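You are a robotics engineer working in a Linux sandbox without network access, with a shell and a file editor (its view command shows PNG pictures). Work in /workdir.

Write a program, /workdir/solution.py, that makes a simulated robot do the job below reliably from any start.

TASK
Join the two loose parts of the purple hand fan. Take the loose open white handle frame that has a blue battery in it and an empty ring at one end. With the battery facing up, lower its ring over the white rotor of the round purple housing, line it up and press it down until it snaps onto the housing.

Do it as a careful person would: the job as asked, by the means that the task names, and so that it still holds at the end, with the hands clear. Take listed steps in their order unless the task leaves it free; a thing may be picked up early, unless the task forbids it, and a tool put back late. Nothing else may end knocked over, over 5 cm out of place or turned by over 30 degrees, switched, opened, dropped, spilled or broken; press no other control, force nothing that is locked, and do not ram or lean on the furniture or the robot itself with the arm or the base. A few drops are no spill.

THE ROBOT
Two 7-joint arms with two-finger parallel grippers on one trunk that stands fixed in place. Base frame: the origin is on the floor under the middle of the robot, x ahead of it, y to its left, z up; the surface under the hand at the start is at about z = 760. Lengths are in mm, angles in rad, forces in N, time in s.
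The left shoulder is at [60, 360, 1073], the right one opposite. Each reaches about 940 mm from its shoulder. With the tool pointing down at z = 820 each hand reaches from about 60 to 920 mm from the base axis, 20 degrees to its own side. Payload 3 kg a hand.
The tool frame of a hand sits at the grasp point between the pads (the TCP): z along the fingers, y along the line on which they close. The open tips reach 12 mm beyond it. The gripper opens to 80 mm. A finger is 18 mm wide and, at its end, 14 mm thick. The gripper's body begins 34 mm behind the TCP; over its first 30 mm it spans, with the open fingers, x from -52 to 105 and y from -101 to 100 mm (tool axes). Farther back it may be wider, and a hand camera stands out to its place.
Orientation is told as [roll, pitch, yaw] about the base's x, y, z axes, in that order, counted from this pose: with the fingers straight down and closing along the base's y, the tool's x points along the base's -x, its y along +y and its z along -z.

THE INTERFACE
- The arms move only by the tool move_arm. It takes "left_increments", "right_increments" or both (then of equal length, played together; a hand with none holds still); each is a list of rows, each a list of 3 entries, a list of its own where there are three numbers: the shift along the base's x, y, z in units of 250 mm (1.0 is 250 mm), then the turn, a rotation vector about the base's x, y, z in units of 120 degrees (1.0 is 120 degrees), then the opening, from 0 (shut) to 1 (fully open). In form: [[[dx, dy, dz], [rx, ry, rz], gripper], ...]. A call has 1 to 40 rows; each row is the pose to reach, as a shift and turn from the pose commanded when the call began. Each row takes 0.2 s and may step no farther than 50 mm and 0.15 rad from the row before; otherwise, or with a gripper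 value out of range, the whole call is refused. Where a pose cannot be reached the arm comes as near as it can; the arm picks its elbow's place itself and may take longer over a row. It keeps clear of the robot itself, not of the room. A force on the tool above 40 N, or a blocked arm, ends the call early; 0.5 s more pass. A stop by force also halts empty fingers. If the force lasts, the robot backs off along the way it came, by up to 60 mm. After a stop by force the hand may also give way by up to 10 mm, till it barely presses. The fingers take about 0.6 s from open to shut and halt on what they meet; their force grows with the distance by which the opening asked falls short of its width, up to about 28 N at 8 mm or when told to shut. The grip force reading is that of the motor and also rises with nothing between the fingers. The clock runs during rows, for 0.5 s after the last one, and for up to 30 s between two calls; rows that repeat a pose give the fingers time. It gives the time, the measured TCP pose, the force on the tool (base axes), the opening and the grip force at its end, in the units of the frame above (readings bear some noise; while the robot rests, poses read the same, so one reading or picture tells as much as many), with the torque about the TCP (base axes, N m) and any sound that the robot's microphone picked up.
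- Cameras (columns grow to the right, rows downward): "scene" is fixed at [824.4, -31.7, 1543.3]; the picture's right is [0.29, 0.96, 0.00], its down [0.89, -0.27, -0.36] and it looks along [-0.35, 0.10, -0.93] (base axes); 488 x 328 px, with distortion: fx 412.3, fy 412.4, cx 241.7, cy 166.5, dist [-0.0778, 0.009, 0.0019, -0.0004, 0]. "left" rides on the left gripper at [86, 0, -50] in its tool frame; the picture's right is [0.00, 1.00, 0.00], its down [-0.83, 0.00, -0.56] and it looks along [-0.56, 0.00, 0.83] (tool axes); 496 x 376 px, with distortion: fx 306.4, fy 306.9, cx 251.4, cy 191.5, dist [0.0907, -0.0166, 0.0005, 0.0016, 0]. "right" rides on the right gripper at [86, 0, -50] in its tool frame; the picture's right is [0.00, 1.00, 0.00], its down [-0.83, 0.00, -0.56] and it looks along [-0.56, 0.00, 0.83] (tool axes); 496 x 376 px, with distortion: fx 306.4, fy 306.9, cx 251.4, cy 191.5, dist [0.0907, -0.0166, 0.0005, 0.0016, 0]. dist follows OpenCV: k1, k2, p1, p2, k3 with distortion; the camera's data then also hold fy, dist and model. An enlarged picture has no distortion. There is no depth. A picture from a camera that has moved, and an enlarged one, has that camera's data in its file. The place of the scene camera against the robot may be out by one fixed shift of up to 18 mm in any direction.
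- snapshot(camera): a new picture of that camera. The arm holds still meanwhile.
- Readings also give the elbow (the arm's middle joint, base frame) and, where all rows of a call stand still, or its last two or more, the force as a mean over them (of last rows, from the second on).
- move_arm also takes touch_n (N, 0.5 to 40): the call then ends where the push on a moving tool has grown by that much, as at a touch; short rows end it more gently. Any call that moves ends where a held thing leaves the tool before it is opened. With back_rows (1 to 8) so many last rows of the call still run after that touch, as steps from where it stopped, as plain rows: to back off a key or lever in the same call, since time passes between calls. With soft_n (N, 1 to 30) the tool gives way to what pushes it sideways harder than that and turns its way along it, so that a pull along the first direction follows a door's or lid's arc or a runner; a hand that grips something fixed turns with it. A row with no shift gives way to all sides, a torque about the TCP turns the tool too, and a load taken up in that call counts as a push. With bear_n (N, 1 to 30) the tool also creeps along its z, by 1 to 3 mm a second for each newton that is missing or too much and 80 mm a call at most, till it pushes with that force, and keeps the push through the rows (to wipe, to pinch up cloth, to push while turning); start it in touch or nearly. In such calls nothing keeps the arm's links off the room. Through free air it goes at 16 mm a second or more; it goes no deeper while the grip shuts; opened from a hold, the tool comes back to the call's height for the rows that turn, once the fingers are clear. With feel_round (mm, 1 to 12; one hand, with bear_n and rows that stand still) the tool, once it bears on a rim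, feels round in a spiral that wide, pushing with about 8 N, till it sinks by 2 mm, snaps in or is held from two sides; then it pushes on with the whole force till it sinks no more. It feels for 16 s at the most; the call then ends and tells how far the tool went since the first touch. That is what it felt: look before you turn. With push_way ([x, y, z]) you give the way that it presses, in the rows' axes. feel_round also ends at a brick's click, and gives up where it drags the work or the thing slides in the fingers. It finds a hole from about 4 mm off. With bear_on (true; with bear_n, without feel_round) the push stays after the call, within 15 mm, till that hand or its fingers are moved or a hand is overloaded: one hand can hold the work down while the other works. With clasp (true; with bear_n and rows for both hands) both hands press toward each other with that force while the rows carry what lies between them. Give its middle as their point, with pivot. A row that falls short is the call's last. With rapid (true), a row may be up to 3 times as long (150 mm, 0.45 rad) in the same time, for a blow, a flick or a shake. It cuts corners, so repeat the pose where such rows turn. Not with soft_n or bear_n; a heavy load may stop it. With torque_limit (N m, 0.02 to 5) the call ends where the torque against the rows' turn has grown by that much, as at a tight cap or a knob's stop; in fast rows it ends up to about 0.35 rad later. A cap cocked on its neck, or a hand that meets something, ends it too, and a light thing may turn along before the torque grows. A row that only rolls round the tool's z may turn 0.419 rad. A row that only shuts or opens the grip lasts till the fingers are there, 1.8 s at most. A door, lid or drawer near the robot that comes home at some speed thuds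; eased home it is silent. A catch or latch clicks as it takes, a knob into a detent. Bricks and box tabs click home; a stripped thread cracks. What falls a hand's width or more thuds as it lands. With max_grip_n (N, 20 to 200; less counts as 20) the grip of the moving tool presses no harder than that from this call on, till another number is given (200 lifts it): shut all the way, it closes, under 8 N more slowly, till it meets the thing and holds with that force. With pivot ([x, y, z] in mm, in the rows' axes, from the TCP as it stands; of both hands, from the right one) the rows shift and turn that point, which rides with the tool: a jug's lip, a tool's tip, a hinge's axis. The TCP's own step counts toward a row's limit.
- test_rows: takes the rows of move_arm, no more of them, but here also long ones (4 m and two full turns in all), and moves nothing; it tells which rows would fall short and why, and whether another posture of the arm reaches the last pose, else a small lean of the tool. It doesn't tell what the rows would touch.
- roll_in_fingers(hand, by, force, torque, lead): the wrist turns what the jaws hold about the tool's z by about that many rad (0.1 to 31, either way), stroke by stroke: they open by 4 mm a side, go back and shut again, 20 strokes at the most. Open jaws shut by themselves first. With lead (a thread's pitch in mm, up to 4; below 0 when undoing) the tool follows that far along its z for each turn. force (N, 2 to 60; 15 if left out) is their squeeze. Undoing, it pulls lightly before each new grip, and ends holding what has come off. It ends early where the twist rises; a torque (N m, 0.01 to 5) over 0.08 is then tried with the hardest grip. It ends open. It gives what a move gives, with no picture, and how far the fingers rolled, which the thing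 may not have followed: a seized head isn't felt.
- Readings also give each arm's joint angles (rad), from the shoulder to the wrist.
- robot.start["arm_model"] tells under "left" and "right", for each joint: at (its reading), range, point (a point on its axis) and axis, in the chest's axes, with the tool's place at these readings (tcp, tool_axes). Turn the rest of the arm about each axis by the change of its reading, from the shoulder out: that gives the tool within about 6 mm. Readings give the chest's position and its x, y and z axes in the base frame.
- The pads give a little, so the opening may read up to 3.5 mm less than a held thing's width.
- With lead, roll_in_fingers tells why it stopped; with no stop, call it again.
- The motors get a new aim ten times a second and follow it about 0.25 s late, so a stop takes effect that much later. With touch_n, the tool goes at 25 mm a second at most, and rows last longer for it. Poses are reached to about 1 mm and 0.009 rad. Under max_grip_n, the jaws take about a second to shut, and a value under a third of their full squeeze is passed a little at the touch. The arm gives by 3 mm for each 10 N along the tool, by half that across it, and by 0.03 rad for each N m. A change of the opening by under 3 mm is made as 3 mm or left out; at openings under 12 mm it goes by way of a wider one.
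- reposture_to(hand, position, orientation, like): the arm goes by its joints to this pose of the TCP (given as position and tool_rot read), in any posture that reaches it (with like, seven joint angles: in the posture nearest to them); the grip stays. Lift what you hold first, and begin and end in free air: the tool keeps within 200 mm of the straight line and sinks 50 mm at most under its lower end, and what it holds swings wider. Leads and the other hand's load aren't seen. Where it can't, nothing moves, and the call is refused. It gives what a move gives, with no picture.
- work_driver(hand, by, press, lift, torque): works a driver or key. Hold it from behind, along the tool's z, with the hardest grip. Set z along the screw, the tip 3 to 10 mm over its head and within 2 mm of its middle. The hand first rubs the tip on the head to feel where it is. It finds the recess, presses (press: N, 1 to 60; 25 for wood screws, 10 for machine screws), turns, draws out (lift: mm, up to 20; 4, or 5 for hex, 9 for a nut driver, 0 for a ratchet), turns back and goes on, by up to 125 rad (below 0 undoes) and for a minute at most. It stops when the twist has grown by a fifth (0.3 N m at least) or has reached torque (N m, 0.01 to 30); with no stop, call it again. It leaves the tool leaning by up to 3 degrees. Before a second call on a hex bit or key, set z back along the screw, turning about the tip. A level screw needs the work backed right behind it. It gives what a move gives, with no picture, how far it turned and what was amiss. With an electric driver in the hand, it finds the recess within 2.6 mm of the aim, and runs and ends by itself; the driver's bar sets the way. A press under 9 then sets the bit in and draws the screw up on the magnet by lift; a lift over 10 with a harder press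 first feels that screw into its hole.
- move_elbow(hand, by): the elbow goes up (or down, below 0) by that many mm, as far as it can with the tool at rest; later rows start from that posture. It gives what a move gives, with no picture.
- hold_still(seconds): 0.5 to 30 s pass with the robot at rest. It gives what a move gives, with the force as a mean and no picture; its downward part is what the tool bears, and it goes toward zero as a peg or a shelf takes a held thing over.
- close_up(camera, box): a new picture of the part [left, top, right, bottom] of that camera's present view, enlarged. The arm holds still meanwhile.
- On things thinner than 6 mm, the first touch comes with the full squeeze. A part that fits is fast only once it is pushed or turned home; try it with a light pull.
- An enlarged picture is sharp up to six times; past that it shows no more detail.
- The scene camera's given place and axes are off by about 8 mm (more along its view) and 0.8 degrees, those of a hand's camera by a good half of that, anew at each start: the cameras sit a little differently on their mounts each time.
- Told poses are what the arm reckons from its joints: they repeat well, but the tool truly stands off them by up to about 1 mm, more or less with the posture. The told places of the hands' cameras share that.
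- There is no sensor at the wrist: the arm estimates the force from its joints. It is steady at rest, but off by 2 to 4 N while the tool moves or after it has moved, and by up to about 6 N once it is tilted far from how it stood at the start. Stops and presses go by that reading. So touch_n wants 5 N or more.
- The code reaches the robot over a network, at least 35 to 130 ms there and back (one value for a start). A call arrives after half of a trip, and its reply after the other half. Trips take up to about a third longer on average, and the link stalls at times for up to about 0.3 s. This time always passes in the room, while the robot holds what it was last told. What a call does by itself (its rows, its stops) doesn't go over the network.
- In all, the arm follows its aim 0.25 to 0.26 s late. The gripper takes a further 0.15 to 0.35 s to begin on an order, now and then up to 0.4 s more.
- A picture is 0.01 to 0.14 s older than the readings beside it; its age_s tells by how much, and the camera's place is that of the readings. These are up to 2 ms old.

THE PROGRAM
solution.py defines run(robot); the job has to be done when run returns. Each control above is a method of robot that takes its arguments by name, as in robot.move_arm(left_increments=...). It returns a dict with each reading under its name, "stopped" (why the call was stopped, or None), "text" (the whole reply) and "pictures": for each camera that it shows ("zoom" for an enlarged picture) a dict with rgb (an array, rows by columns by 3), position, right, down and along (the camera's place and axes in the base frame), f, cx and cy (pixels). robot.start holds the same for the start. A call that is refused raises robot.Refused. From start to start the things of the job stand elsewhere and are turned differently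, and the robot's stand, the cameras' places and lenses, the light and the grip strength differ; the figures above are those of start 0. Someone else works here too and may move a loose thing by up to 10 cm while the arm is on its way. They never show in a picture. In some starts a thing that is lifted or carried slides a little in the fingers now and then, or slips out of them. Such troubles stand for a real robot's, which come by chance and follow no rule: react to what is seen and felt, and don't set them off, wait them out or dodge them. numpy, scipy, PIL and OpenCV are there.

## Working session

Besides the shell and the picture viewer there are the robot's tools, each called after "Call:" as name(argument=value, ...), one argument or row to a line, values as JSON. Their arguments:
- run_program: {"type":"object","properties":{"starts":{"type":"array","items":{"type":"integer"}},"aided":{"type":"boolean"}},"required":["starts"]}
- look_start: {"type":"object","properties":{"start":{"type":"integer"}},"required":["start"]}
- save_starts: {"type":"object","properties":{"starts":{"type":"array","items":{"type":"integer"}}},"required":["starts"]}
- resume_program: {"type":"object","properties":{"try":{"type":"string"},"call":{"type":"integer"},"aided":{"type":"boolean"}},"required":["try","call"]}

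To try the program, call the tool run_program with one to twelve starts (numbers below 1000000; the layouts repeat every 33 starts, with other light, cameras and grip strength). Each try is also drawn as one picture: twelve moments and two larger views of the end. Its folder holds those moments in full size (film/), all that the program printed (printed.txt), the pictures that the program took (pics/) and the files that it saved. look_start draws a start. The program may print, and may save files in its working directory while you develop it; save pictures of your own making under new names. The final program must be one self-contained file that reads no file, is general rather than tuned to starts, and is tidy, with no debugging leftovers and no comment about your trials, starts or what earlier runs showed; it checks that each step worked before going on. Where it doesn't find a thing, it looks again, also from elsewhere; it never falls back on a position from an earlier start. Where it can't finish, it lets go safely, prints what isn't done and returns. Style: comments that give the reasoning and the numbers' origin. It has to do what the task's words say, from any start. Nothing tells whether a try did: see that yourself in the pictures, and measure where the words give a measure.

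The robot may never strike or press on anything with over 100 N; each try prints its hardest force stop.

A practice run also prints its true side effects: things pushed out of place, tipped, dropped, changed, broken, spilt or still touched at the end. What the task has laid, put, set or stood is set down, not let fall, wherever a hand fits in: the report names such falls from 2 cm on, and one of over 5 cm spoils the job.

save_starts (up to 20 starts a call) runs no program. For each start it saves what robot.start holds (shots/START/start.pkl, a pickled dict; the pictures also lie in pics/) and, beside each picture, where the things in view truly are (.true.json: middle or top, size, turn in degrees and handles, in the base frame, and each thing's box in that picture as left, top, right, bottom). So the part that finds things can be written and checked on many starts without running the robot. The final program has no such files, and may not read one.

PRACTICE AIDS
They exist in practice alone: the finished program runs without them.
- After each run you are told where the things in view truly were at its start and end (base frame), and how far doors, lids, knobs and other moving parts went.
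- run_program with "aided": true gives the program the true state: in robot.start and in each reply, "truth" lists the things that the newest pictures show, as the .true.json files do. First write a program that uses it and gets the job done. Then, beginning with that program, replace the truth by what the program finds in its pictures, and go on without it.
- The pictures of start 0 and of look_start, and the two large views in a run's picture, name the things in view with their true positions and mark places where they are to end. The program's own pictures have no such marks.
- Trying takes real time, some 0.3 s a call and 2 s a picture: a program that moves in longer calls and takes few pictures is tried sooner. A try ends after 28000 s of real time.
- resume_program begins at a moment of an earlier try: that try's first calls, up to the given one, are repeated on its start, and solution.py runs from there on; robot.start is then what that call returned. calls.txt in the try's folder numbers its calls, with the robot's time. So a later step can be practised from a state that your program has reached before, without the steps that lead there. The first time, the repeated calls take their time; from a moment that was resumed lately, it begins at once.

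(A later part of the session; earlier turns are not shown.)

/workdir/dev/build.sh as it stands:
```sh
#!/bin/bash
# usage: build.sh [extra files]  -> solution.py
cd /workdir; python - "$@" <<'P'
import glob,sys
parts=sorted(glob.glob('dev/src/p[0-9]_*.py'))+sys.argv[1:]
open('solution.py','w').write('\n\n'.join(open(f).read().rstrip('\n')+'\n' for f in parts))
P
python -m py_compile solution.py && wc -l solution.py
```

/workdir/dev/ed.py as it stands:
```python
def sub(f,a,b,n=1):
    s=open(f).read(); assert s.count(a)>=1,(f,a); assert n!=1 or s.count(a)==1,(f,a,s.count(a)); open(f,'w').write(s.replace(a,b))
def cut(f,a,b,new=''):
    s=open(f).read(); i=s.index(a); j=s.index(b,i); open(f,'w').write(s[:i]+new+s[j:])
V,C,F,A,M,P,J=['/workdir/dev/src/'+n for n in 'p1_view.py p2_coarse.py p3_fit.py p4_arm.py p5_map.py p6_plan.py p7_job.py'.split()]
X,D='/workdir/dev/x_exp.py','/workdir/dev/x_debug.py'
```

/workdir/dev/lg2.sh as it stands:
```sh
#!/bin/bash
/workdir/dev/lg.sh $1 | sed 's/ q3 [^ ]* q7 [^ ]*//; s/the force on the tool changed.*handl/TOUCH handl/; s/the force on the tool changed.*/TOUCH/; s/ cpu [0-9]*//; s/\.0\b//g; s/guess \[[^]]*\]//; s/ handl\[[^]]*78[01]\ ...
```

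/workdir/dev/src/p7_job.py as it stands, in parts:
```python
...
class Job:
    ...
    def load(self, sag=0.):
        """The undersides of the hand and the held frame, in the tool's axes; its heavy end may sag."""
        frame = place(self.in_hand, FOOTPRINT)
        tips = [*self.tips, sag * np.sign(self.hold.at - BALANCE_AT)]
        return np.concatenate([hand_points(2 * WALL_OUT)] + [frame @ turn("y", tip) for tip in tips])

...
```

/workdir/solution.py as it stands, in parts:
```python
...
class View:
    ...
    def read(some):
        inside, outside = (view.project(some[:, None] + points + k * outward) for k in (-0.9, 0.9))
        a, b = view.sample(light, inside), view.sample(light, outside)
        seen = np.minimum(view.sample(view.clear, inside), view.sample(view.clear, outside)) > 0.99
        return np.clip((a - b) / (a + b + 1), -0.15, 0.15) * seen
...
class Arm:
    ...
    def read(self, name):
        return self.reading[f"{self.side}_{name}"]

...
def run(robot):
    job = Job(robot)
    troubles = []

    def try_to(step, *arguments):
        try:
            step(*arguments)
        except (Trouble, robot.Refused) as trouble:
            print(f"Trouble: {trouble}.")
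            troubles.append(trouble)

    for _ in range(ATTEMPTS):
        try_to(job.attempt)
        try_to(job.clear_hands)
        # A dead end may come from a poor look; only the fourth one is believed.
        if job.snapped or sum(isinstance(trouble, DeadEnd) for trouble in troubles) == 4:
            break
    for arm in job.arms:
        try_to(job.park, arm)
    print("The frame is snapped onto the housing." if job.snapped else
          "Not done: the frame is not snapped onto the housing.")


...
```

```bash
cd /workdir; n=$(grep -n "ALONG False" runs/117_start11/log.txt | cut -d: -f1); sed -n "$n,$((n+58))p" runs/117_start11/log.txt | grep -v "cooling plate\|motor plug" | sed 's/err \[[^]]*\] //; s/q3 [^ ]* q7 [^ ]*//; s/  */ /g' | cut -c1-210
```

```text
 ALONG False
 move r 7 [ 704.56 -286.81 822.2 ] [39.89 14. ] F [-0.6, -0.2, -0.7] gap 33.1 ('ring-h', array([-1.05, -2.3 , 44.9 , 0. , 0. , 0.21])) motor[651.0, -322.0, 774.0]/138.0/2 handl[685.0, -303.0, 827.0]/131.0/10
 REST (array([ 595.63, -257.51, 759.9 , 0. , 0. , 24.89]), 'right', 14, 78.0)
put_frame_down t 215.3 cpu 43
carry t 215.3 cpu 43
 move r 10 [ 666.38 -224.68 805.25] [24.89 14. ] F [0.6, 0.9, 4.3] gap 33.5 motor[646.0, -262.0, 775.0]/175.0/3 handl[643.0, -235.0, 813.0]/116.0/11
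 move r 11 [ 666.38 -224.68 776.22] [24.89 14. ] F [0.4, 0.2, 1.3] gap 33.1 stopped in row 6 (right hand): the force on the tool changed by as much as was asked; the commanded pose now lies on the row's line, a
let_go t 221.3 cpu 43
 move r 5 [ 666.7 -223.5 799.7] [25.01 14.38] F [-0.4, -0.1, 0.7] gap 46.4 motor[647.0, -268.0, 774.0]/168.0/3 handl[636.0, -225.0, 783.0]/113.0/53
 move r 6 [ 666.7 -223.5 834.7] [25.01 14.38] F [0.6, -0.3, 0.2] gap 46.4 motor[647.0, -268.0, 774.0]/168.0/3 handl[636.0, -225.0, 783.0]/113.0/52
survey t 224.8 cpu 43
 move r 10 [ 684.8 -179.67 1070.25] [75. 34.14] F [0.7, -2.0, 0.4] gap 80.0 motor[647.0, -268.0, 774.0]/168.0/3 handl[636.0, -225.0, 783.0]/113.0/52
 move r 3 [ 655.79 -232.19 1070.25] [75. 34.14] F [0.5, -1.0, 0.0] gap 80.0 motor[647.0, -268.0, 774.0]/168.0/3 handl[636.0, -225.0, 783.0]/113.0/52
 move r 3 [ 632.27 -150.66 1070.25] [75. 34.14] F [0.4, -0.8, 0.9] gap 80.0 motor[647.0, -268.0, 774.0]/168.0/3 handl[636.0, -225.0, 783.0]/113.0/52
 battery (array([ 586.78, -240.21, 759.88, 0. , 0. , 16.56]), -1)
 move r 5 [ 680.37 -174.05 921.24] [75. 34.14] F [0.1, -0.8, 0.6] gap 80.0 motor[647.0, -268.0, 774.0]/168.0/3 handl[636.0, -225.0, 783.0]/113.0/52
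 battery (array([ 586.98, -240.51, 759.88, 0. , 0. , 16.99]), -1)
 fit_frame guess [ 586.98 -240.51 759.88 0. 0. 16.99] -> None
 fit_frame guess [ 751.47 -190.25 759.88 0. 0. -163.01] -> None
lay_frame_flat t 232.3 cpu 50
 move r 14 [ 661.57 -217.72 832.2 ] [16.99 14. ] F [-0.6, -0.4, 0.6] gap 62.0 motor[647.0, -268.0, 774.0]/168.0/3 handl[636.0, -225.0, 783.0]/113.0/52
 move r 12 [ 661.57 -217.72 777.2 ] [16.99 14. ] F [1.3, -0.5, 0.3] gap 62.0 stopped in row 9 (right hand): the force on the tool changed by as much as was asked; the commanded pose now lies on the row's line, 
 move r 5 [ 662.4 -217.3 800.5] [16.86 13.81] F [0.7, -1.0, 0.6] gap 0.0 motor[644.0, -260.0, 775.0]/-180.0/3 handl[628.0, -207.0, 777.0]/109.0/5
let_go t 246.6 cpu 50
 move r 5 [ 662.4 -217.3 800.5] [16.86 13.81] F [0.8, -0.5, 1.2] gap 46.4 motor[644.0, -268.0, 774.0]/169.0/3 handl[632.0, -214.0, 777.0]/115.0/5
 move r 6 [ 662.4 -217.3 835.5] [16.86 13.81] F [-0.3, -0.5, 0.0] gap 46.4 motor[643.0, -268.0, 774.0]/169.0/3 handl[632.0, -214.0, 777.0]/115.0/5
clear_hands t 250.7 cpu 50
 move r 4 [ 662.4 -217.3 869.88] [16.86 13.81] F [1.0, 0.1, -0.2] gap 46.4 motor[643.0, -268.0, 774.0]/169.0/3 handl[632.0, -214.0, 777.0]/115.0/5
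recover_frame t 252.1 cpu 50
survey t 252.1 cpu 50
 move r 13 [ 680.38 -173.73 1070.25] [75. 34.14] F [0.9, -1.3, 0.7] gap 80.0 motor[643.0, -268.0, 774.0]/169.0/3 handl[632.0, -214.0, 777.0]/115.0/5
 move r 3 [ 651.94 -226.56 1070.25] [75. 34.14] F [0.3, -1.7, 0.9] gap 80.0 motor[643.0, -268.0, 774.0]/169.0/3 handl[632.0, -214.0, 777.0]/115.0/5
 move r 3 [ 627.55 -145.29 1070.25] [75. 34.14] F [-0.3, -0.6, 1.3] gap 80.0 motor[643.0, -268.0, 774.0]/169.0/3 handl[632.0, -214.0, 777.0]/115.0/5
 battery (array([ 585.97, -236.55, 759.88, 0. , 0. , 24.94]), -1)
 move r 5 [ 675.11 -158.64 921.24] [75. 34.14] F [0.0, -0.3, 1.2] gap 80.0 motor[643.0, -268.0, 774.0]/169.0/3 handl[632.0, -214.0, 777.0]/115.0/5
 battery (array([ 585.98, -235.44, 759.88, 0. , 0. , 25.11]), 1)
 fit_frame guess [ 585.98 -235.44 759.88 0. 0. 25.11] -> (array([ 585.39, -237.81, 770.49, -0.09, 3.92, 25.88]), 0.81, 266)
lay_frame_flat t 260.2 cpu 54
 move r 10 [ 655.57 -203.76 832.2 ] [25.88 14. ] F [0.4, -0.1, 0.2] gap 62.0 motor[643.0, -268.0, 774.0]/169.0/3 handl[632.0, -214.0, 777.0]/115.0/5
 move r 12 [ 655.57 -203.76 777.2 ] [25.88 14. ] F [0.0, -0.4, 1.9] gap 62.0 stopped in row 12 (right hand): the force on the tool changed by as much as was asked; the commanded pose now lies on the row's line,
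 move r 5 [ 654.1 -203.8 777.1] [25.94 14.09] F [-0.2, -1.1, 0.3] gap 33.1 motor[642.0, -270.0, 773.0]/168.0/0 handl[632.0, -214.0, 777.0]/115.0/5
 REST (array([ 590.39, -247.81, 759.9 , 0. , 0. , 25.88]), 'right', 14, 78.0)
put_frame_down t 270.9 cpu 55
carry t 270.9 cpu 55
 move r 4 [ 660.57 -213.76 804.39] [25.88 14. ] F [0.2, -0.9, 0.3] gap 33.1 motor[642.0, -270.0, 773.0]/168.0/0 handl[638.0, -224.0, 804.0]/115.0/5
 move r 11 [ 660.57 -213.76 776.22] [25.88 14. ] F [1.1, -0.4, -0.5] gap 33.1 stopped in row 10 (right hand): the force on the tool changed by as much as was asked; the commanded pose now lies on the row's line
let_go t 276.4 cpu 55
 move r 5 [ 660.1 -212.9 785.8] [25.78 14.21] F [0.8, -0.5, -0.6] gap 46.0 motor[642.0, -270.0, 773.0]/169.0/0 handl[633.0, -219.0, 777.0]/111.0/5
 move r 6 [ 660.1 -212.9 820.8] [25.78 14.21] F [0.3, 0.2, 0.0] gap 46.0 motor[642.0, -270.0, 773.0]/169.0/0 handl[633.0, -219.0, 777.0]/111.0/5
survey t 280.0 cpu 55
 move r 11 [ 678.93 -168.62 1070.25] [75. 34.14] F [1.2, -0.7, 1.7] gap 80.0 motor[642.0, -270.0, 773.0]/169.0/0 handl[633.0, -219.0, 777.0]/111.0/5
 move r 3 [ 650.92 -221.69 1070.25] [75. 34.14] F [1.5, -1.7, 2.1] gap 80.0 motor[642.0, -270.0, 773.0]/169.0/0 handl[633.0, -219.0, 777.0]/111.0/5
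 move r 3 [ 625.86 -140.62 1070.25] [75. 34.14] F [-0.1, -1.3, -0.1] gap 80.0 motor[642.0, -270.0, 773.0]/169.0/0 handl[633.0, -219.0, 777.0]/111.0/5
 battery (array([ 585.3 , -237.63, 759.88, 0. , 0. , 20.56]), -1)
 move r 5 [ 676.99 -165.79 921.24] [75. 34.14] F [-0.6, -1.9, 1.2] gap 80.0 motor[642.0, -270.0, 773.0]/169.0/0 handl[633.0, -219.0, 777.0]/111.0/5
 battery (array([ 585.62, -237.85, 759.88, 0. , 0. , 21.04]), -1)
 fit_frame guess [ 585.62 -237.85 759.88 0. 0. 21.04] -> (array([ 584.64, -239.5 , 770.68, -0.21, 3.78, 21.75]), 0.85, 266)
```

View /workdir/runs/117_start11/film.png

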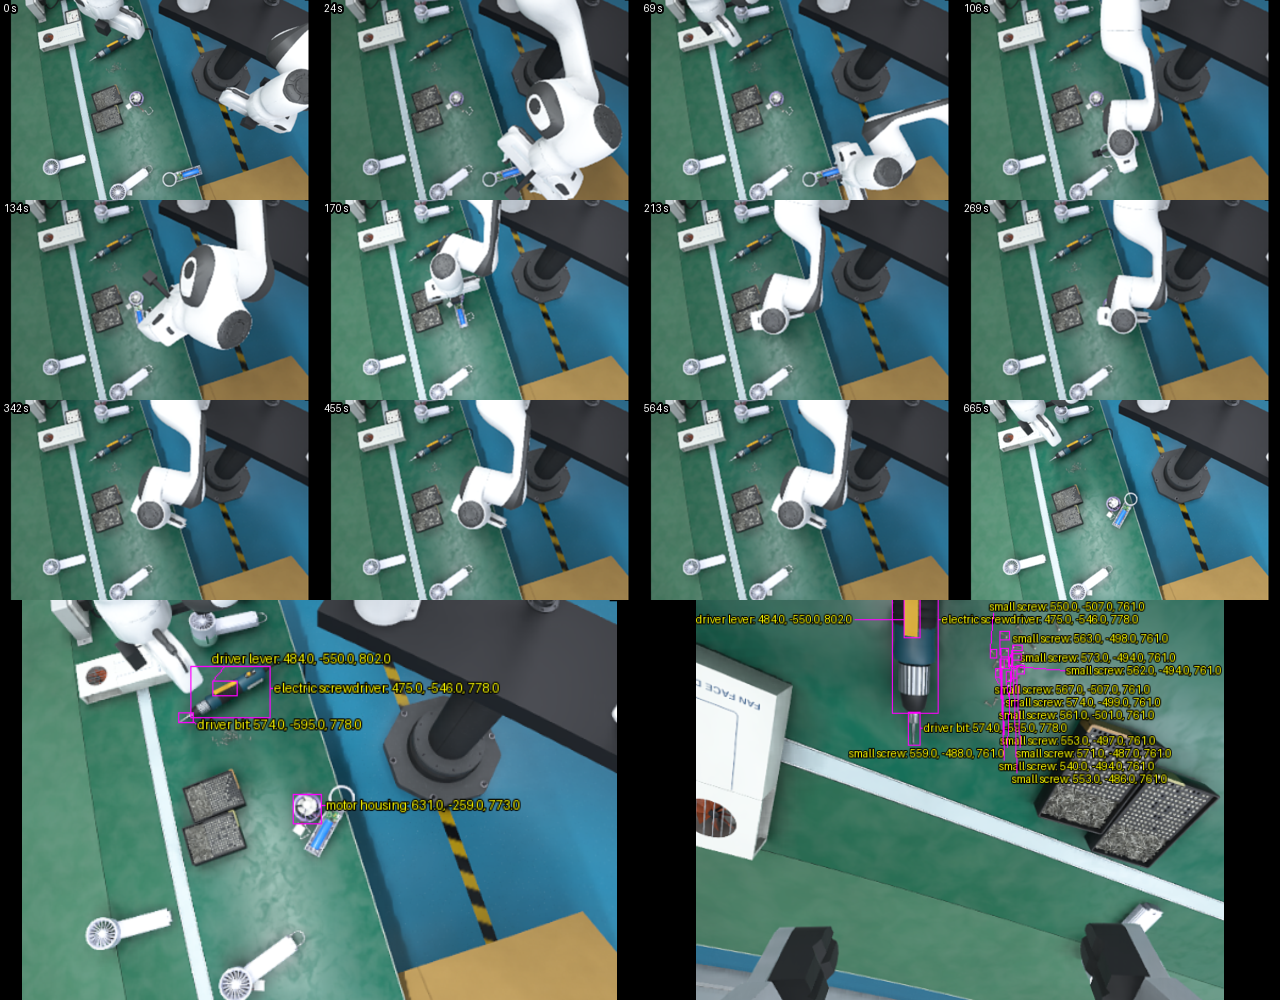

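```bash
cd /workdir && n=$(grep -n "ALONG False" runs/117_start11/log.txt | cut -d: -f1); sed -n "1,$((n+8))p" runs/117_start11/log.txt | grep "motor plug\|lay_frame\|ALONG\|press_ring\|seat_ring\|carry" | tail -26 | cut -c1-100; sed -n "$((n-16)),$((n))p" runs/117_start11/log.txt | grep "move" | sed 's/err \[[^]]*\] //; s/q3 [^ ]* q7 [^ ]*//; s/  */ /g' | cut -c1-200; python - <<'P'
import pickle,glob,json,numpy as np
from PIL import Image
fs=[f for f in sorted(glob.glob('/workdir/runs/117_start11/pics/*_right.json')) if np.linalg.norm(np.array(json.load(open(f))['position'])-[655,-325,870])<45]
print([f[-14:-11] for f in fs])
fs=fs[-6:]
W=Image.new('RGB',(1488,752))
for i,f in enumerate(fs): W.paste(Image.open(f[:-5]+'.png'),(496*(i%3),376*(i//3)))
W.save('/workdir/dev/m.png')
P
```

```text
   COOLER ('motor plug', (677.0, -283.0, 764.0), 97.0, 55)
seat_ring t 119.1 cpu 29
   COOLER ('motor plug', (677.0, -283.0, 764.0), 86.0, 17)
   COOLER ('motor plug', (677.0, -283.0, 764.0), 85.0, 17)
lay_frame_flat t 136.1 cpu 35
   COOLER ('motor plug', (677.0, -283.0, 764.0), 85.0, 18)
   COOLER ('motor plug', (676.0, -286.0, 764.0), 92.0, 36)
  ALONG True
   COOLER ('motor plug', (676.0, -285.0, 764.0), 89.0, 34)
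   COOLER ('motor plug', (676.0, -285.0, 764.0), 88.0, 29)
press_ring t 155.5 cpu 35
   COOLER ('motor plug', (677.0, -280.0, 769.0), 89.0, 21)
   COOLER ('motor plug', (674.0, -281.0, 768.0), 89.0, 9)
   COOLER ('motor plug', (674.0, -281.0, 769.0), 89.0, 9)
   COOLER ('motor plug', (677.0, -279.0, 776.0), 87.0, 0)
   COOLER ('motor plug', (679.0, -282.0, 767.0), 85.0, 10)
   COOLER ('motor plug', (681.0, -279.0, 776.0), 85.0, 2)
   COOLER ('motor plug', (681.0, -282.0, 767.0), 84.0, 12)
lay_frame_flat t 195.9 cpu 41
   COOLER ('motor plug', (682.0, -284.0, 767.0), 84.0, 12)
   COOLER ('motor plug', (682.0, -284.0, 775.0), 84.0, 12)
   COOLER ('motor plug', (683.0, -284.0, 783.0), 84.0, 12)
   COOLER ('motor plug', (682.0, -284.0, 791.0), 84.0, 12)
  ALONG False
   COOLER ('motor plug', (682.0, -284.0, 812.0), 84.0, 12)
carry t 215.3 cpu 43
 move r 3 [ 671.61 -205.61 1070.25] [75. 34.14] F [-0.7, -0.1, 1.9] gap 80.0 motor[640.0, -335.0, 773.0]/136.0/0 handl[683.0, -302.0, 782.0]/130.0/11
 move r 6 [ 722.29 -238.39 921.24] [75. 34.14] F [0.0, -1.3, 0.5] gap 80.0 motor[640.0, -335.0, 773.0]/136.0/0 handl[683.0, -302.0, 782.0]/130.0/11
 move r 8 [ 704.56 -286.81 832.2 ] [39.89 14. ] F [-0.1, -0.5, 0.9] gap 62.0 motor[640.0, -335.0, 773.0]/136.0/0 handl[683.0, -302.0, 782.0]/130.0/11
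 move r 12 [ 704.56 -286.81 777.2 ] [39.89 14. ] F [1.3, -1.6, 0.3] gap 62.0 motor[640.0, -335.0, 773.0]/136.0/0 handl[683.0, -302.0, 782.0]/130.0/11
 move r 5 [ 704.56 -286.81 777.2 ] [39.89 14. ] F [1.1, -1.4, 0.2] gap 33.1 motor[642.0, -336.0, 773.0]/136.0/0 handl[685.0, -303.0, 782.0]/131.0/10
 move r 5 [ 704.56 -286.81 785.2 ] [39.89 14. ] F [0.4, -1.0, 0.3] gap 33.1 ('ring-h', array([-0.28, -2.16, 8.1 , 0. , 0. , 0.21])) motor[642.0, -337.0, 773.0]/136.0/0 handl[685.0, -303.0, 790.0]/131.
 move r 5 [ 704.56 -286.81 793.2 ] [39.89 14. ] F [0.8, -1.1, -0.3] gap 33.1 ('ring-h', array([-0.27, -2.3 , 16.2 , 0. , 0. , 0.21])) motor[642.0, -336.0, 773.0]/136.0/0 handl[685.0, -303.0, 798.0]/13
 move r 5 [ 704.56 -286.81 801.2 ] [39.89 14. ] F [0.8, -1.1, -0.2] gap 33.1 ('ring-h', array([-0.91, -2.29, 24. , 0. , 0. , 0.21])) motor[643.0, -336.0, 773.0]/137.0/0 handl[685.0, -303.0, 805.0]/131
['059', '087', '089', '090', '131', '133', '135', '137', '139']
```

View /workdir/dev/m.png

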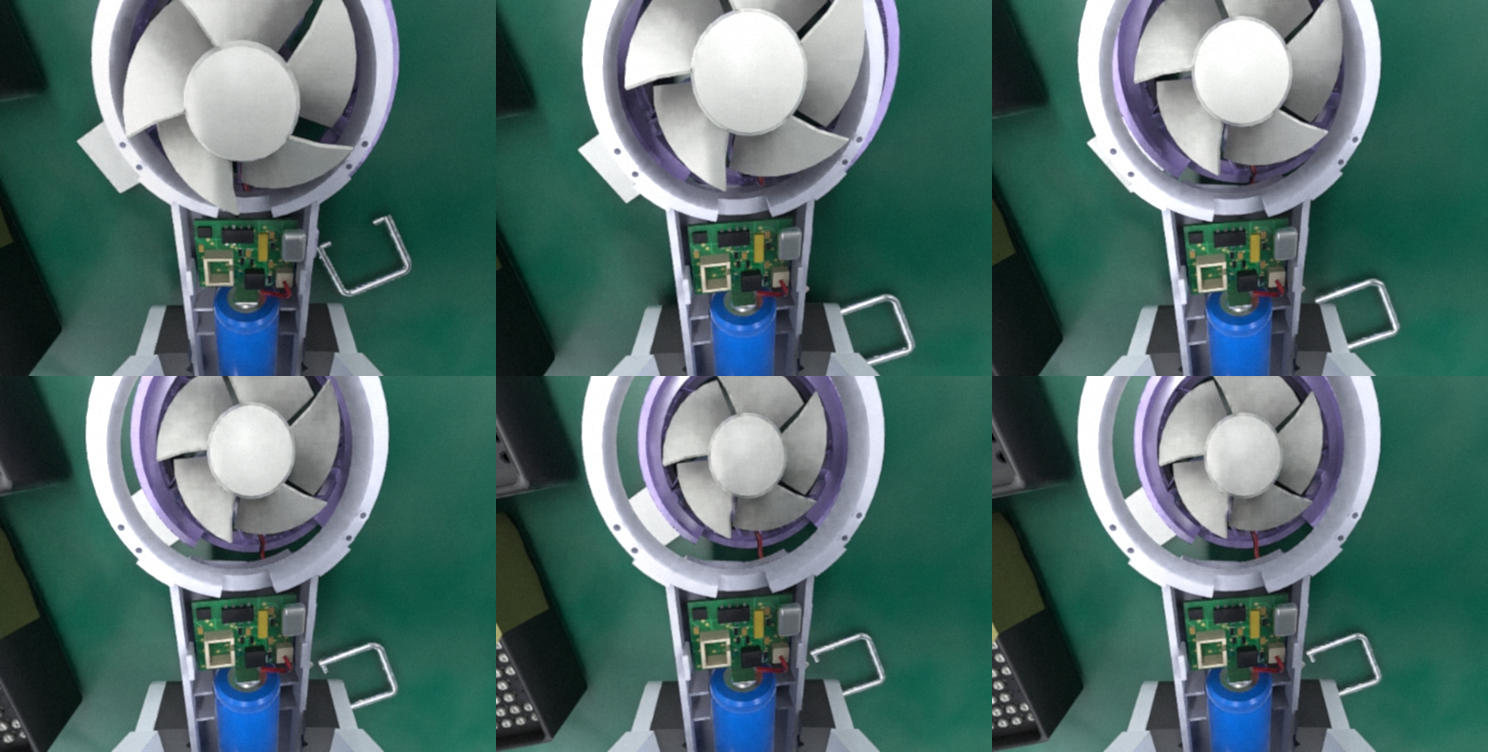

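```bash
cd /workdir && grep -c "" dev/src/p1_view.py && head -30 dev/src/p1_view.py && for f in runs/0[3-9]*_start*/printed.txt; do if grep -q "^The frame is snapped" $f; then grep "^Trouble" $f | cut -c1-45 | sort | uniq -c | sort -rn | head -1 | awk -v f=$f '$1>=3{print f,$0}'; fi; done
```

```text
170
"""Join a hand fan's handle frame to its motor housing.

The program looks, plans and acts in a loop, so that it starts afresh from what it sees
whenever a part has been moved or has slipped. Lengths are mm, angles rad, forces N.
"""
from collections import namedtuple
from contextlib import suppress

import cv2
import numpy as np
from scipy import ndimage
from scipy.spatial.transform import Rotation

RAD = np.radians
UP = np.array([0., 0., 1.])
TABLE_Z = 760.0                   # as told; the pictures refine it

# Housing, measured from enlarged pictures. Its x axis points out through the notch in its
# wall, in which the frame's handle comes to lie.
RIM_IN, RIM_OUT, RIM_Z = 27.2, 29.5, 26.0
NOTCH_HALF, SILL_Z = RAD(40), 13.0    # half the notch's width, and the wall's height in it
ROTOR_R, ROTOR_Z = 20.5, 45.0
PLATE_WAY = RAD(-59)              # a cooling plate hangs on short leads on this side
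LEAD_MIDDLE = (45, 10, 0)         # the motor's lead leaves by the notch and bends aside to its plug
LEAD = np.concatenate([np.linspace([30, 0, 0], [42, 0, 0], 5), np.linspace([42, 0, 0], [56, 24, 0], 10)])

# Frame, measured likewise. Its origin is under the ring's middle, x runs along the handle.
RING_IN, RING_STEP, RING_OUT = 23.2, 26.0, 27.1
RING_FOOT, LEDGE_Z, RING_Z = 8.3, 14.0, 16.6
WALL_IN, WALL_OUT, WALL_Z = 15.2, 16.7, 13.0
runs/031_start23/printed.txt       3 Trouble: the right arm was stopped: stopped i
runs/036_start17/printed.txt       3 Trouble: dropped on purpose.
runs/036_start23/printed.txt       6 Trouble: dropped on purpose.
runs/037_start22/printed.txt       7 Trouble: the right arm stopped on its way: ou
runs/037_start56/printed.txt       6 Trouble: dropped on purpose.
runs/038_start17/printed.txt       6 Trouble: dropped on purpose.
runs/038_start23/printed.txt       4 Trouble: dropped on purpose.
runs/038_start50/printed.txt       6 Trouble: dropped on purpose.
runs/038_start56/printed.txt       6 Trouble: dropped on purpose.
runs/039_start111/printed.txt       3 Trouble: the right arm was stopped: stopped i
```

```bash
cd /workdir && python - <<'P'
exec(open('dev/ed.py').read())
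sub(V,"from collections import namedtuple","from collections import Counter, namedtuple")
sub(J,'''        # A dead end may come from a poor look; only the fourth one is believed.
        if job.snapped or sum(isinstance(trouble, DeadEnd) for trouble in troubles) == 4:
            break
''','''        # A dead end may come from a poor look; only the fourth one is believed. Where one and the
        # same trouble keeps coming back, more tries would only push things about.
        dead_ends = sum(isinstance(trouble, DeadEnd) for trouble in troubles)
        repeats = max(Counter(map(str, troubles)).values(), default=0)
        if job.snapped or dead_ends >= 4 or repeats >= 7:
            break
''')
P
dev/build.sh; cp solution.py dev/final_candidate_7.py; diff dev/final_candidate_6.py solution.py | grep -c "^[<>]"; python -m pyflakes solution.py 2>/dev/null | head; awk 'length>120' solution.py | wc -l
```

```text
1760 solution.py
36
0
```

Call:
run_program(
  starts=[276,277,278,279,280,281,282,283,284,285,286,287],
)

```text
start 276: the program ran to its end; ended at 190 s after 82 calls; force stops 0; side effects: none; picture: runs/118_start276/film.png
truly, at the start (base frame, mm): motor housing middle [894.0, -229.0, 773.0], turned -85.0 degrees; direction slide middle [428.0, -452.0, 799.0], slid to 0.0 (shut 0.0, open 6.0); driver lever middle [484.0, -479.0, 802.0], turned to -0.0 degrees (shut 0.0, open 7.0); electric screwdriver middle [475.0, -475.0, 778.0], turned -116.0 degrees; battery cell middle [803.0, 74.0, 772.0], turned -135.0 degrees; handle frame middle [828.0, 49.0, 771.0], turned -135.0 degrees; square hanging loop middle [664.0, -191.0, 761.0], turned 159.0 degrees; driver bit middle [574.0, -524.0, 778.0], turned to 0.0 degrees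 (shut 0.0, open 360.0); screw tray middle [705.0, -373.0, 773.0], turned -129.0 degrees; rear shell middle [334.0, -580.0, 793.0], turned -131.0 degrees; handle frame middle [334.0, -580.0, 781.0], turned -131.0 degrees; screw tray middle [780.0, -325.0, 773.0], turned -131.0 degrees; round hanging loop middle [871.0, -77.0, 769.0], turned -115.0 degrees; hand fan middle [374.0, -614.0, 776.0], turned -131.0 degrees
truly, at the end (base frame, mm): motor housing middle [882.0, -213.0, 776.0], turned -85.0 degrees; driver bit middle [574.0, -524.0, 778.0], turned to 0.0 degrees (shut 0.0, open 360.0); driver lever middle [484.0, -479.0, 802.0], turned to -0.0 degrees (shut 0.0, open 7.0); electric screwdriver middle [475.0, -475.0, 778.0], turned -116.0 degrees; small screw middle [591.0, -453.0, 761.0], turned -149.0 degrees; small screw middle [591.0, -447.0, 761.0], turned 141.0 degrees; small screw middle [597.0, -437.0, 761.0], turned -124.0 degrees; small screw middle [567.0, -436.0, 761.0], turned -166.0 degrees; small screw middle [559.0, -437.0, 761.0], turned 126.0 degrees; small screw middle [550.0, -436.0, 761.0], turned -162.0 degrees; small screw middle [581.0, -433.0, 761.0], turned 81.0 degrees; small screw middle [590.0, -432.0, 761.0], turned 91.0 degrees; small screw middle [561.0, -430.0, 761.0], turned -26.0 degrees; small screw middle [574.0, -428.0, 761.0], turned -6.0 degrees; small screw middle [563.0, -427.0, 761.0], turned 150.0 degrees; small screw middle [553.0, -427.0, 761.0], turned 115.0 degrees
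truly, parts that move: direction slide slides from 0 (shut) to 6 (open) mm: 0 at the start, 0 to 0 on the way, 0 at the end; driver lever turns from 0 (shut) to 7 (open) degrees: -0 at the start, -0 to -0 on the way, -0 at the end; driver bit turns from 0 (shut) to 360 (open) degrees: 0 at the start, 0 to 0 on the way, 0 at the end; long carton flap turns from 0 (shut) to 180 (open) degrees: 215.6 at the start, 215.6 to 215.6 on the way, 215.6 at the end; fan rotor turns from 0 (shut) to 360 (open) degrees: 0 at the start, 0 to 0 on the way, 0 at the end; fan rotor turns from 0 (shut) to 360 (open) degrees: -0 at the start, -0 to -0 on the way, -0 at the end; vane wheel turns from 0 (shut) to 360 (open) degrees: 0 at the start, 0 to 0 on the way, 0 at the end; fan rotor turns from 0 (shut) to 360 (open) degrees: 0 at the start, 0 to 0.2 on the way, 0 at the end
The frame is snapped onto the housing.

start 277: the program ran to its end; ended at 172 s after 77 calls; force stops 0; side effects: none; picture: runs/118_start277/film.png
truly, at the start (base frame, mm): motor housing middle [846.0, -306.0, 773.0], turned 34.0 degrees; direction slide middle [393.0, -487.0, 799.0], slid to 0.0 (shut 0.0, open 6.0); driver lever middle [448.0, -514.0, 802.0], turned to -0.0 degrees (shut 0.0, open 7.0); electric screwdriver middle [440.0, -510.0, 778.0], turned -116.0 degrees; square hanging loop middle [629.0, -226.0, 761.0], turned 159.0 degrees; battery cell middle [768.0, 38.0, 772.0], turned -135.0 degrees; driver bit middle [539.0, -559.0, 778.0], turned to 0.0 degrees (shut 0.0, open 360.0); screw tray middle [670.0, -408.0, 773.0], turned -129.0 degrees; handle frame middle [793.0, 14.0, 771.0], turned -135.0 degrees; rear shell middle [299.0, -615.0, 793.0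], turned -131.0 degrees; handle frame middle [299.0, -615.0, 781.0], turned -131.0 degrees; screw tray middle [745.0, -360.0, 773.0], turned -131.0 degrees
truly, at the end (base frame, mm): motor housing middle [843.0, -314.0, 776.0], turned 34.0 degrees; driver bit middle [539.0, -559.0, 778.0], turned to 0.0 degrees (shut 0.0, open 360.0); driver lever middle [448.0, -514.0, 802.0], turned to -0.0 degrees (shut 0.0, open 7.0); small screw middle [556.0, -489.0, 761.0], turned -149.0 degrees; small screw middle [556.0, -482.0, 761.0], turned 141.0 degrees; small screw middle [562.0, -472.0, 761.0], turned -124.0 degrees; small screw middle [554.0, -468.0, 761.0], turned 91.0 degrees; small screw middle [545.0, -469.0, 761.0], turned 81.0 degrees; small screw middle [532.0, -471.0, 761.0], turned -166.0 degrees; small screw middle [538.0, -464.0, 761.0], turned -6.0 degrees; small screw middle [552.0, -456.0, 761.0], turned -94.0 degrees; small screw middle [544.0, -457.0, 761.0], turned -67.0 degrees; small screw middle [537.0, -458.0, 761.0], turned 142.0 degrees; small screw middle [536.0, -452.0, 761.0], turned 28.0 degrees; small screw middle [530.0, -451.0, 761.0], turned 71.0 degrees; electric screwdriver middle [440.0, -510.0, 778.0], turned -116.0 degrees
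truly, parts that move: direction slide slides from 0 (shut) to 6 (open) mm: 0 at the start, 0 to 0 on the way, 0 at the end; driver lever turns from 0 (shut) to 7 (open) degrees: -0 at the start, -0 to -0 on the way, -0 at the end; driver bit turns from 0 (shut) to 360 (open) degrees: 0 at the start, 0 to 0 on the way, 0 at the end; long carton flap turns from 0 (shut) to 180 (open) degrees: 215.6 at the start, 215.6 to 215.6 on the way, 215.6 at the end; fan rotor turns from 0 (shut) to 360 (open) degrees: 0 at the start, 0 to 0 on the way, 0 at the end; fan rotor turns from 0 (shut) to 360 (open) degrees: -0 at the start, -0 to -0 on the way, -0 at the end; fan button slides from 0 (shut) to 1 (open) mm: -0 at the start, -0 to -0 on the way, -0 at the end; fan rotor turns from 0 (shut) to 360 (open) degrees: 0 at the start, -0.3 to 0 on the way, -0 at the end
The frame is snapped onto the housing.

start 278: the program ran to its end; ended at 232 s after 117 calls; force stops 0; side effects: none; picture: runs/118_start278/film.png
truly, at the start (base frame, mm): motor housing middle [853.0, -266.0, 773.0], turned -25.0 degrees; square hanging loop middle [629.0, -226.0, 761.0], turned 159.0 degrees; small screw middle [515.0, -414.0, 761.0], turned 16.0 degrees; screw tray middle [670.0, -408.0, 773.0], turned -129.0 degrees; small screw middle [521.0, -438.0, 761.0], turned 36.0 degrees; small screw middle [529.0, -442.0, 761.0], turned -109.0 degrees; small screw middle [525.0, -444.0, 761.0], turned -123.0 degrees; small screw middle [536.0, -452.0, 761.0], turned 28.0 degrees; small screw middle [530.0, -451.0, 761.0], turned 71.0 degrees; small screw middle [505.0, -445.0, 761.0], turned -159.0 degrees; small screw middle [552.0, -456.0, 761.0], turned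 -94.0 degrees; small screw middle [523.0, -453.0, 761.0], turned 50.0 degrees; small screw middle [518.0, -451.0, 761.0], turned -118.0 degrees; small screw middle [544.0, -457.0, 761.0], turned -67.0 degrees; small screw middle [537.0, -458.0, 761.0], turned 142.0 degrees; small screw middle [527.0, -458.0, 761.0], turned -23.0 degrees
truly, at the end (base frame, mm): motor housing middle [850.0, -252.0, 776.0], turned 2.0 degrees; driver bit middle [539.0, -559.0, 778.0], turned to 0.0 degrees (shut 0.0, open 360.0); driver lever middle [448.0, -514.0, 802.0], turned to -0.0 degrees (shut 0.0, open 7.0); small screw middle [556.0, -489.0, 761.0], turned -149.0 degrees; small screw middle [556.0, -482.0, 761.0], turned 141.0 degrees; small screw middle [562.0, -472.0, 761.0], turned -124.0 degrees; small screw middle [554.0, -468.0, 761.0], turned 91.0 degrees; small screw middle [545.0, -469.0, 761.0], turned 81.0 degrees; small screw middle [552.0, -456.0, 761.0], turned -94.0 degrees; small screw middle [544.0, -457.0, 761.0], turned -67.0 degrees; electric screwdriver middle [440.0, -510.0, 778.0], turned -116.0 degrees; screw tray middle [670.0, -408.0, 773.0], turned -129.0 degrees; air speed tester middle [492.0, -786.0, 778.0], turned -135.0 degrees; vane wheel middle [560.0, -800.0, 783.0], turned to 0.0 degrees (shut 0.0, open 360.0); rear shell middle [299.0, -615.0, 793.0], turned -131.0 degrees; screw tray middle [745.0, -360.0, 773.0], turned -131.0 degrees
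truly, parts that move: fan rotor turns from 0 (shut) to 360 (open) degrees: 0 at the start, 0 to 0 on the way, -0 at the end; fan rotor turns from 0 (shut) to 360 (open) degrees: -0 at the start, -0 to -0 on the way, -0 at the end; fan button slides from 0 (shut) to 1 (open) mm: -0 at the start, -0 to -0 on the way, -0 at the end; fan rotor turns from 0 (shut) to 360 (open) degrees: -0 at the start, -0 to -0 on the way, -0 at the end; fan rotor turns from 0 (shut) to 360 (open) degrees: -0 at the start, -0 to -0 on the way, -0 at the end; driver bit turns from 0 (shut) to 360 (open) degrees: 0 at the start, 0 to 0 on the way, 0 at the end; fan rotor turns from 0 (shut) to 360 (open) degrees: -0 at the start, -0.3 to 0.1 on the way, -0.3 at the end; driver lever turns from 0 (shut) to 7 (open) degrees: -0 at the start, -0 to -0 on the way, -0 at the end
Trouble: the right arm was stopped: stopped in row 15 (right hand): the held thing left the tool; the commanded pose is now the measured one.
The frame is snapped onto the housing.

start 279: the program ran to its end; ended at 137 s after 68 calls; force stops 0; side effects: none; picture: runs/118_start279/film.png
truly, at the start (base frame, mm): motor housing middle [649.0, -97.0, 773.0], turned 154.0 degrees; square hanging loop middle [593.0, -262.0, 761.0], turned 159.0 degrees; fan rotor middle [649.0, -97.0, 793.0], turned to -0.0 degrees (shut 0.0, open 360.0); screw tray middle [634.0, -443.0, 773.0], turned -129.0 degrees; screw tray middle [709.0, -396.0, 773.0], turned -131.0 degrees; motor lead middle [661.0, -61.0, 770.0]; cooling plate middle [695.0, -93.0, 762.0], turned 88.0 degrees; motor plug middle [655.0, -47.0, 749.0], turned 143.0 degrees; battery cell middle [733.0, 3.0, 772.0], turned -135.0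 degrees; round hanging loop middle [800.0, -147.0, 769.0], turned -115.0 degrees; handle frame middle [757.0, -22.0, 771.0], turned -135.0 degrees; fan button middle [755.0, -44.0, 768.0], slid to -0.0 (shut 0.0, open 1.0); handle frame middle [879.0, -185.0, 781.0], turned -115.0 degrees; rear shell middle [879.0, -185.0, 793.0], turned -115.0 degrees; driver bit middle [504.0, -595.0, 778.0], turned to 0.0 degrees (shut 0.0, open 360.0); fan rotor middle [924.0, -206.0, 796.0], turned to -0.0 degrees (shut 0.0, open 360.0)
truly, at the end (base frame, mm): motor housing middle [660.0, -88.0, 776.0], turned 136.0 degrees; driver bit middle [504.0, -595.0, 778.0], turned to 0.0 degrees (shut 0.0, open 360.0); small screw middle [521.0, -524.0, 761.0], turned -149.0 degrees; small screw middle [526.0, -507.0, 761.0], turned -124.0 degrees; driver lever middle [413.0, -550.0, 802.0], turned to -0.0 degrees (shut 0.0, open 7.0); screw tray middle [634.0, -443.0, 773.0], turned -129.0 degrees; electric screwdriver middle [405.0, -546.0, 778.0], turned -116.0 degrees; screw tray middle [709.0, -396.0, 773.0], turned -131.0 degrees; air speed tester middle [457.0, -821.0, 778.0], turned -135.0 degrees; rear shell middle [698.0, 587.0, 663.0], turned 135.0 degrees; rear shell middle [676.0, 635.0, 663.0], turned -45.0 degrees; square hanging loop middle [593.0, -262.0, 761.0], turned 159.0 degrees; rear shell middle [772.0, 516.0, 663.0], turned 135.0 degrees; rear shell middle [748.0, 563.0, 663.0], turned -45.0 degrees; long carton flap middle [664.0, 336.0, 648.0], turned to 215.6 degrees (shut 0.0, open 180.0)
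truly, parts that move: fan rotor turns from 0 (shut) to 360 (open) degrees: -0 at the start, -0 to -0 on the way, -0 at the end; fan button slides from 0 (shut) to 1 (open) mm: -0 at the start, -0 to -0 on the way, -0 at the end; driver bit turns from 0 (shut) to 360 (open) degrees: 0 at the start, 0 to 0 on the way, 0 at the end; fan rotor turns from 0 (shut) to 360 (open) degrees: -0 at the start, -0 to -0 on the way, -0 at the end; fan rotor turns from 0 (shut) to 360 (open) degrees: -0 at the start, -0 to -0 on the way, 0 at the end; long carton flap turns from 0 (shut) to 180 (open) degrees: 215.6 at the start, 215.6 to 215.6 on the way, 215.6 at the end; fan rotor turns from 0 (shut) to 360 (open) degrees: 0 at the start, 0 to 0 on the way, 0 at the end; fan rotor turns from 0 (shut) to 360 (open) degrees: 0 at the start, -0.1 to 0 on the way, -0.1 at the end
The frame is snapped onto the housing.

start 280: the program ran to its end; ended at 202 s after 87 calls; force stops 0; side effects: none; picture: runs/118_start280/film.png
truly, at the start (base frame, mm): motor housing middle [832.0, -194.0, 773.0], turned -54.0 degrees; small screw middle [550.0, -379.0, 761.0], turned 16.0 degrees; small screw middle [557.0, -402.0, 761.0], turned 36.0 degrees; small screw middle [565.0, -407.0, 761.0], turned -109.0 degrees; small screw middle [560.0, -408.0, 761.0], turned -123.0 degrees; small screw middle [571.0, -416.0, 761.0], turned 28.0 degrees; small screw middle [566.0, -416.0, 761.0], turned 71.0 degrees; small screw middle [559.0, -417.0, 761.0], turned 50.0 degrees; small screw middle [587.0, -421.0, 761.0], turned -94.0 degrees; small screw middle [553.0, -415.0, 761.0], turned -118.0 degrees; small screw middle [541.0, -409.0, 761.0], turned -159.0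 degrees; small screw middle [579.0, -422.0, 761.0], turned -67.0 degrees; small screw middle [573.0, -423.0, 761.0], turned 142.0 degrees; small screw middle [562.0, -423.0, 761.0], turned -23.0 degrees; small screw middle [574.0, -428.0, 761.0], turned -6.0 degrees; small screw middle [563.0, -427.0, 761.0], turned 150.0 degrees
truly, at the end (base frame, mm): motor housing middle [820.0, -193.0, 776.0], turned -62.0 degrees; driver bit middle [574.0, -524.0, 778.0], turned to 0.0 degrees (shut 0.0, open 360.0); driver lever middle [484.0, -479.0, 802.0], turned to -0.0 degrees (shut 0.0, open 7.0); electric screwdriver middle [475.0, -475.0, 778.0], turned -116.0 degrees; small screw middle [591.0, -453.0, 761.0], turned -149.0 degrees; small screw middle [591.0, -447.0, 761.0], turned 141.0 degrees; small screw middle [597.0, -437.0, 761.0], turned -124.0 degrees; small screw middle [567.0, -436.0, 761.0], turned -166.0 degrees; small screw middle [559.0, -437.0, 761.0], turned 126.0 degrees; small screw middle [550.0, -436.0, 761.0], turned -162.0 degrees; small screw middle [581.0, -433.0, 761.0], turned 81.0 degrees; small screw middle [590.0, -432.0, 761.0], turned 91.0 degrees; small screw middle [561.0, -430.0, 761.0], turned -26.0 degrees; small screw middle [574.0, -428.0, 761.0], turned -6.0 degrees; small screw middle [563.0, -427.0, 761.0], turned 150.0 degrees; small screw middle [553.0, -427.0, 761.0], turned 115.0 degrees
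truly, parts that move: fan rotor turns from 0 (shut) to 360 (open) degrees: 0 at the start, 0 to 0 on the way, 0 at the end; fan rotor turns from 0 (shut) to 360 (open) degrees: -0 at the start, -0 to -0 on the way, -0 at the end; long carton flap turns from 0 (shut) to 180 (open) degrees: 215.6 at the start, 215.6 to 215.6 on the way, 215.6 at the end; fan button slides from 0 (shut) to 1 (open) mm: -0 at the start, -0 to -0 on the way, -0 at the end; fan rotor turns from 0 (shut) to 360 (open) degrees: 0 at the start, -0.3 to 0 on the way, -0.3 at the end; fan rotor turns from 0 (shut) to 360 (open) degrees: -0 at the start, -0 to -0 on the way, -0 at the end; driver bit turns from 0 (shut) to 360 (open) degrees: 0 at the start, 0 to 0 on the way, 0 at the end; driver lever turns from 0 (shut) to 7 (open) degrees: -0 at the start, -0 to -0 on the way, -0 at the end
The frame is snapped onto the housing.

start 281: the program ran to its end; ended at 102 s after 52 calls; force stops 0; side effects: none; picture: runs/118_start281/film.png
truly, at the start (base frame, mm): motor housing middle [796.0, -328.0, 773.0], turned -120.0 degrees; small screw middle [515.0, -485.0, 761.0], turned 16.0 degrees; small screw middle [505.0, -515.0, 761.0], turned -159.0 degrees; square hanging loop middle [629.0, -297.0, 761.0], turned 159.0 degrees; small screw middle [525.0, -514.0, 761.0], turned -123.0 degrees; small screw middle [529.0, -513.0, 761.0], turned -109.0 degrees; small screw middle [518.0, -521.0, 761.0], turned -118.0 degrees; small screw middle [504.0, -529.0, 761.0], turned 36.0 degrees; small screw middle [524.0, -524.0, 761.0], turned 50.0 degrees; small screw middle [530.0, -522.0, 761.0], turned 71.0 degrees; small screw middle [536.0, -522.0, 761.0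], turned 28.0 degrees; small screw middle [518.0, -533.0, 761.0], turned 115.0 degrees; small screw middle [527.0, -529.0, 761.0], turned -23.0 degrees; small screw middle [527.0, -533.0, 761.0], turned 150.0 degrees; small screw middle [526.0, -536.0, 761.0], turned -26.0 degrees; small screw middle [544.0, -528.0, 761.0], turned -67.0 degrees
truly, at the end (base frame, mm): motor housing middle [798.0, -329.0, 776.0], turned -121.0 degrees; driver bit middle [539.0, -630.0, 778.0], turned to 0.0 degrees (shut 0.0, open 360.0); small screw middle [562.0, -543.0, 761.0], turned -124.0 degrees; small screw middle [556.0, -553.0, 761.0], turned 141.0 degrees; small screw middle [554.0, -538.0, 761.0], turned 91.0 degrees; small screw middle [556.0, -559.0, 761.0], turned -149.0 degrees; small screw middle [545.0, -539.0, 761.0], turned 81.0 degrees; small screw middle [544.0, -528.0, 761.0], turned -67.0 degrees; small screw middle [538.0, -534.0, 761.0], turned -6.0 degrees; small screw middle [537.0, -529.0, 761.0], turned 142.0 degrees; small screw middle [532.0, -542.0, 761.0], turned -166.0 degrees; small screw middle [536.0, -522.0, 761.0], turned 28.0 degrees; small screw middle [526.0, -536.0, 761.0], turned -26.0 degrees; small screw middle [527.0, -533.0, 761.0], turned 150.0 degrees; small screw middle [527.0, -529.0, 761.0], turned -23.0 degrees; small screw middle [530.0, -522.0, 761.0], turned 71.0 degrees
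truly, parts that move: fan rotor turns from 0 (shut) to 360 (open) degrees: 0 at the start, 0 to 0 on the way, 0 at the end; fan rotor turns from 0 (shut) to 360 (open) degrees: -0 at the start, -0 to -0 on the way, -0 at the end; fan rotor turns from 0 (shut) to 360 (open) degrees: 0 at the start, -0.4 to 0.6 on the way, 0.6 at the end; fan button slides from 0 (shut) to 1 (open) mm: -0 at the start, -0 to -0 on the way, -0 at the end; driver bit turns from 0 (shut) to 360 (open) degrees: 0 at the start, 0 to 0 on the way, 0 at the end
The frame is snapped onto the housing.

start 282: the program ran to its end; ended at 359 s after 189 calls; force stops 0; side effects: plug was pushed out of place; picture: runs/118_start282/film.png
truly, at the start (base frame, mm): motor housing middle [695.0, -88.0, 773.0], turned 119.0 degrees; square hanging loop middle [629.0, -226.0, 761.0], turned 159.0 degrees; small screw middle [505.0, -445.0, 761.0], turned -159.0 degrees; small screw middle [525.0, -444.0, 761.0], turned -123.0 degrees; small screw middle [523.0, -453.0, 761.0], turned 50.0 degrees; small screw middle [504.0, -459.0, 761.0], turned 36.0 degrees; small screw middle [518.0, -462.0, 761.0], turned 115.0 degrees; driver lever middle [448.0, -514.0, 802.0], turned to -0.0 degrees (shut 0.0, open 7.0); small screw middle [515.0, -471.0, 761.0], turned -162.0 degrees; electric screwdriver middle [440.0, -510.0, 778.0], turned -116.0 degrees; screw tray middle [670.0, -408.0, 773.0], turned -129.0 degrees; fan rotor middle [695.0, -88.0, 793.0], turned to 0.0 degrees (shut 0.0, open 360.0); driver bit middle [539.0, -559.0, 778.0], turned to 0.0 degrees (shut 0.0, open 360.0); screw tray middle [745.0, -360.0, 773.0], turned -131.0 degrees; cooling plate middle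 [735.0, -111.0, 762.0], turned 53.0 degrees; motor lead middle [726.0, -62.0, 775.0]
truly, at the end (base frame, mm): motor housing middle [699.0, -95.0, 776.0], turned 143.0 degrees; driver bit middle [539.0, -559.0, 778.0], turned to 0.0 degrees (shut 0.0, open 360.0); driver lever middle [448.0, -514.0, 802.0], turned to -0.0 degrees (shut 0.0, open 7.0); small screw middle [556.0, -489.0, 761.0], turned -149.0 degrees; small screw middle [556.0, -482.0, 761.0], turned 141.0 degrees; small screw middle [562.0, -472.0, 761.0], turned -124.0 degrees; small screw middle [554.0, -468.0, 761.0], turned 91.0 degrees; small screw middle [545.0, -469.0, 761.0], turned 81.0 degrees; small screw middle [538.0, -464.0, 761.0], turned -6.0 degrees; small screw middle [552.0, -456.0, 761.0], turned -94.0 degrees; small screw middle [544.0, -457.0, 761.0], turned -67.0 degrees; electric screwdriver middle [440.0, -510.0, 778.0], turned -116.0 degrees; screw tray middle [670.0, -408.0, 773.0], turned -129.0 degrees; air speed tester middle [492.0, -786.0, 778.0], turned -135.0 degrees; vane wheel middle [560.0, -800.0, 783.0], turned to 0.0 degrees (shut 0.0, open 360.0); rear shell middle [299.0, -615.0, 793.0], turned -131.0 degrees
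truly, parts that move: driver lever turns from 0 (shut) to 7 (open) degrees: -0 at the start, -0 to -0 on the way, -0 at the end; fan rotor turns from 0 (shut) to 360 (open) degrees: 0 at the start, 0 to 0.2 on the way, -0 at the end; driver bit turns from 0 (shut) to 360 (open) degrees: 0 at the start, 0 to 0 on the way, 0 at the end; fan rotor turns from 0 (shut) to 360 (open) degrees: 0 at the start, 0 to 0 on the way, -0 at the end; fan button slides from 0 (shut) to 1 (open) mm: -0 at the start, -0 to -0 on the way, -0 at the end; fan rotor turns from 0 (shut) to 360 (open) degrees: -0 at the start, -0 to -0 on the way, -0 at the end; vane wheel turns from 0 (shut) to 360 (open) degrees: 0 at the start, 0 to 0 on the way, 0 at the end; long carton flap turns from 0 (shut) to 180 (open) degrees: 215.6 at the start, 215.6 to 215.6 on the way, 215.6 at the end
Trouble: the left arm was stopped: stopped in row 15 (left hand): the held thing left the tool; the commanded pose is now the measured one.
Trouble: the right arm was stopped: stopped in row 5 (right hand): the held thing left the tool; the commanded pose is now the measured one.
Trouble: a finger came down on something.
Trouble: a finger came down on something.
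The frame is snapped onto the housing.

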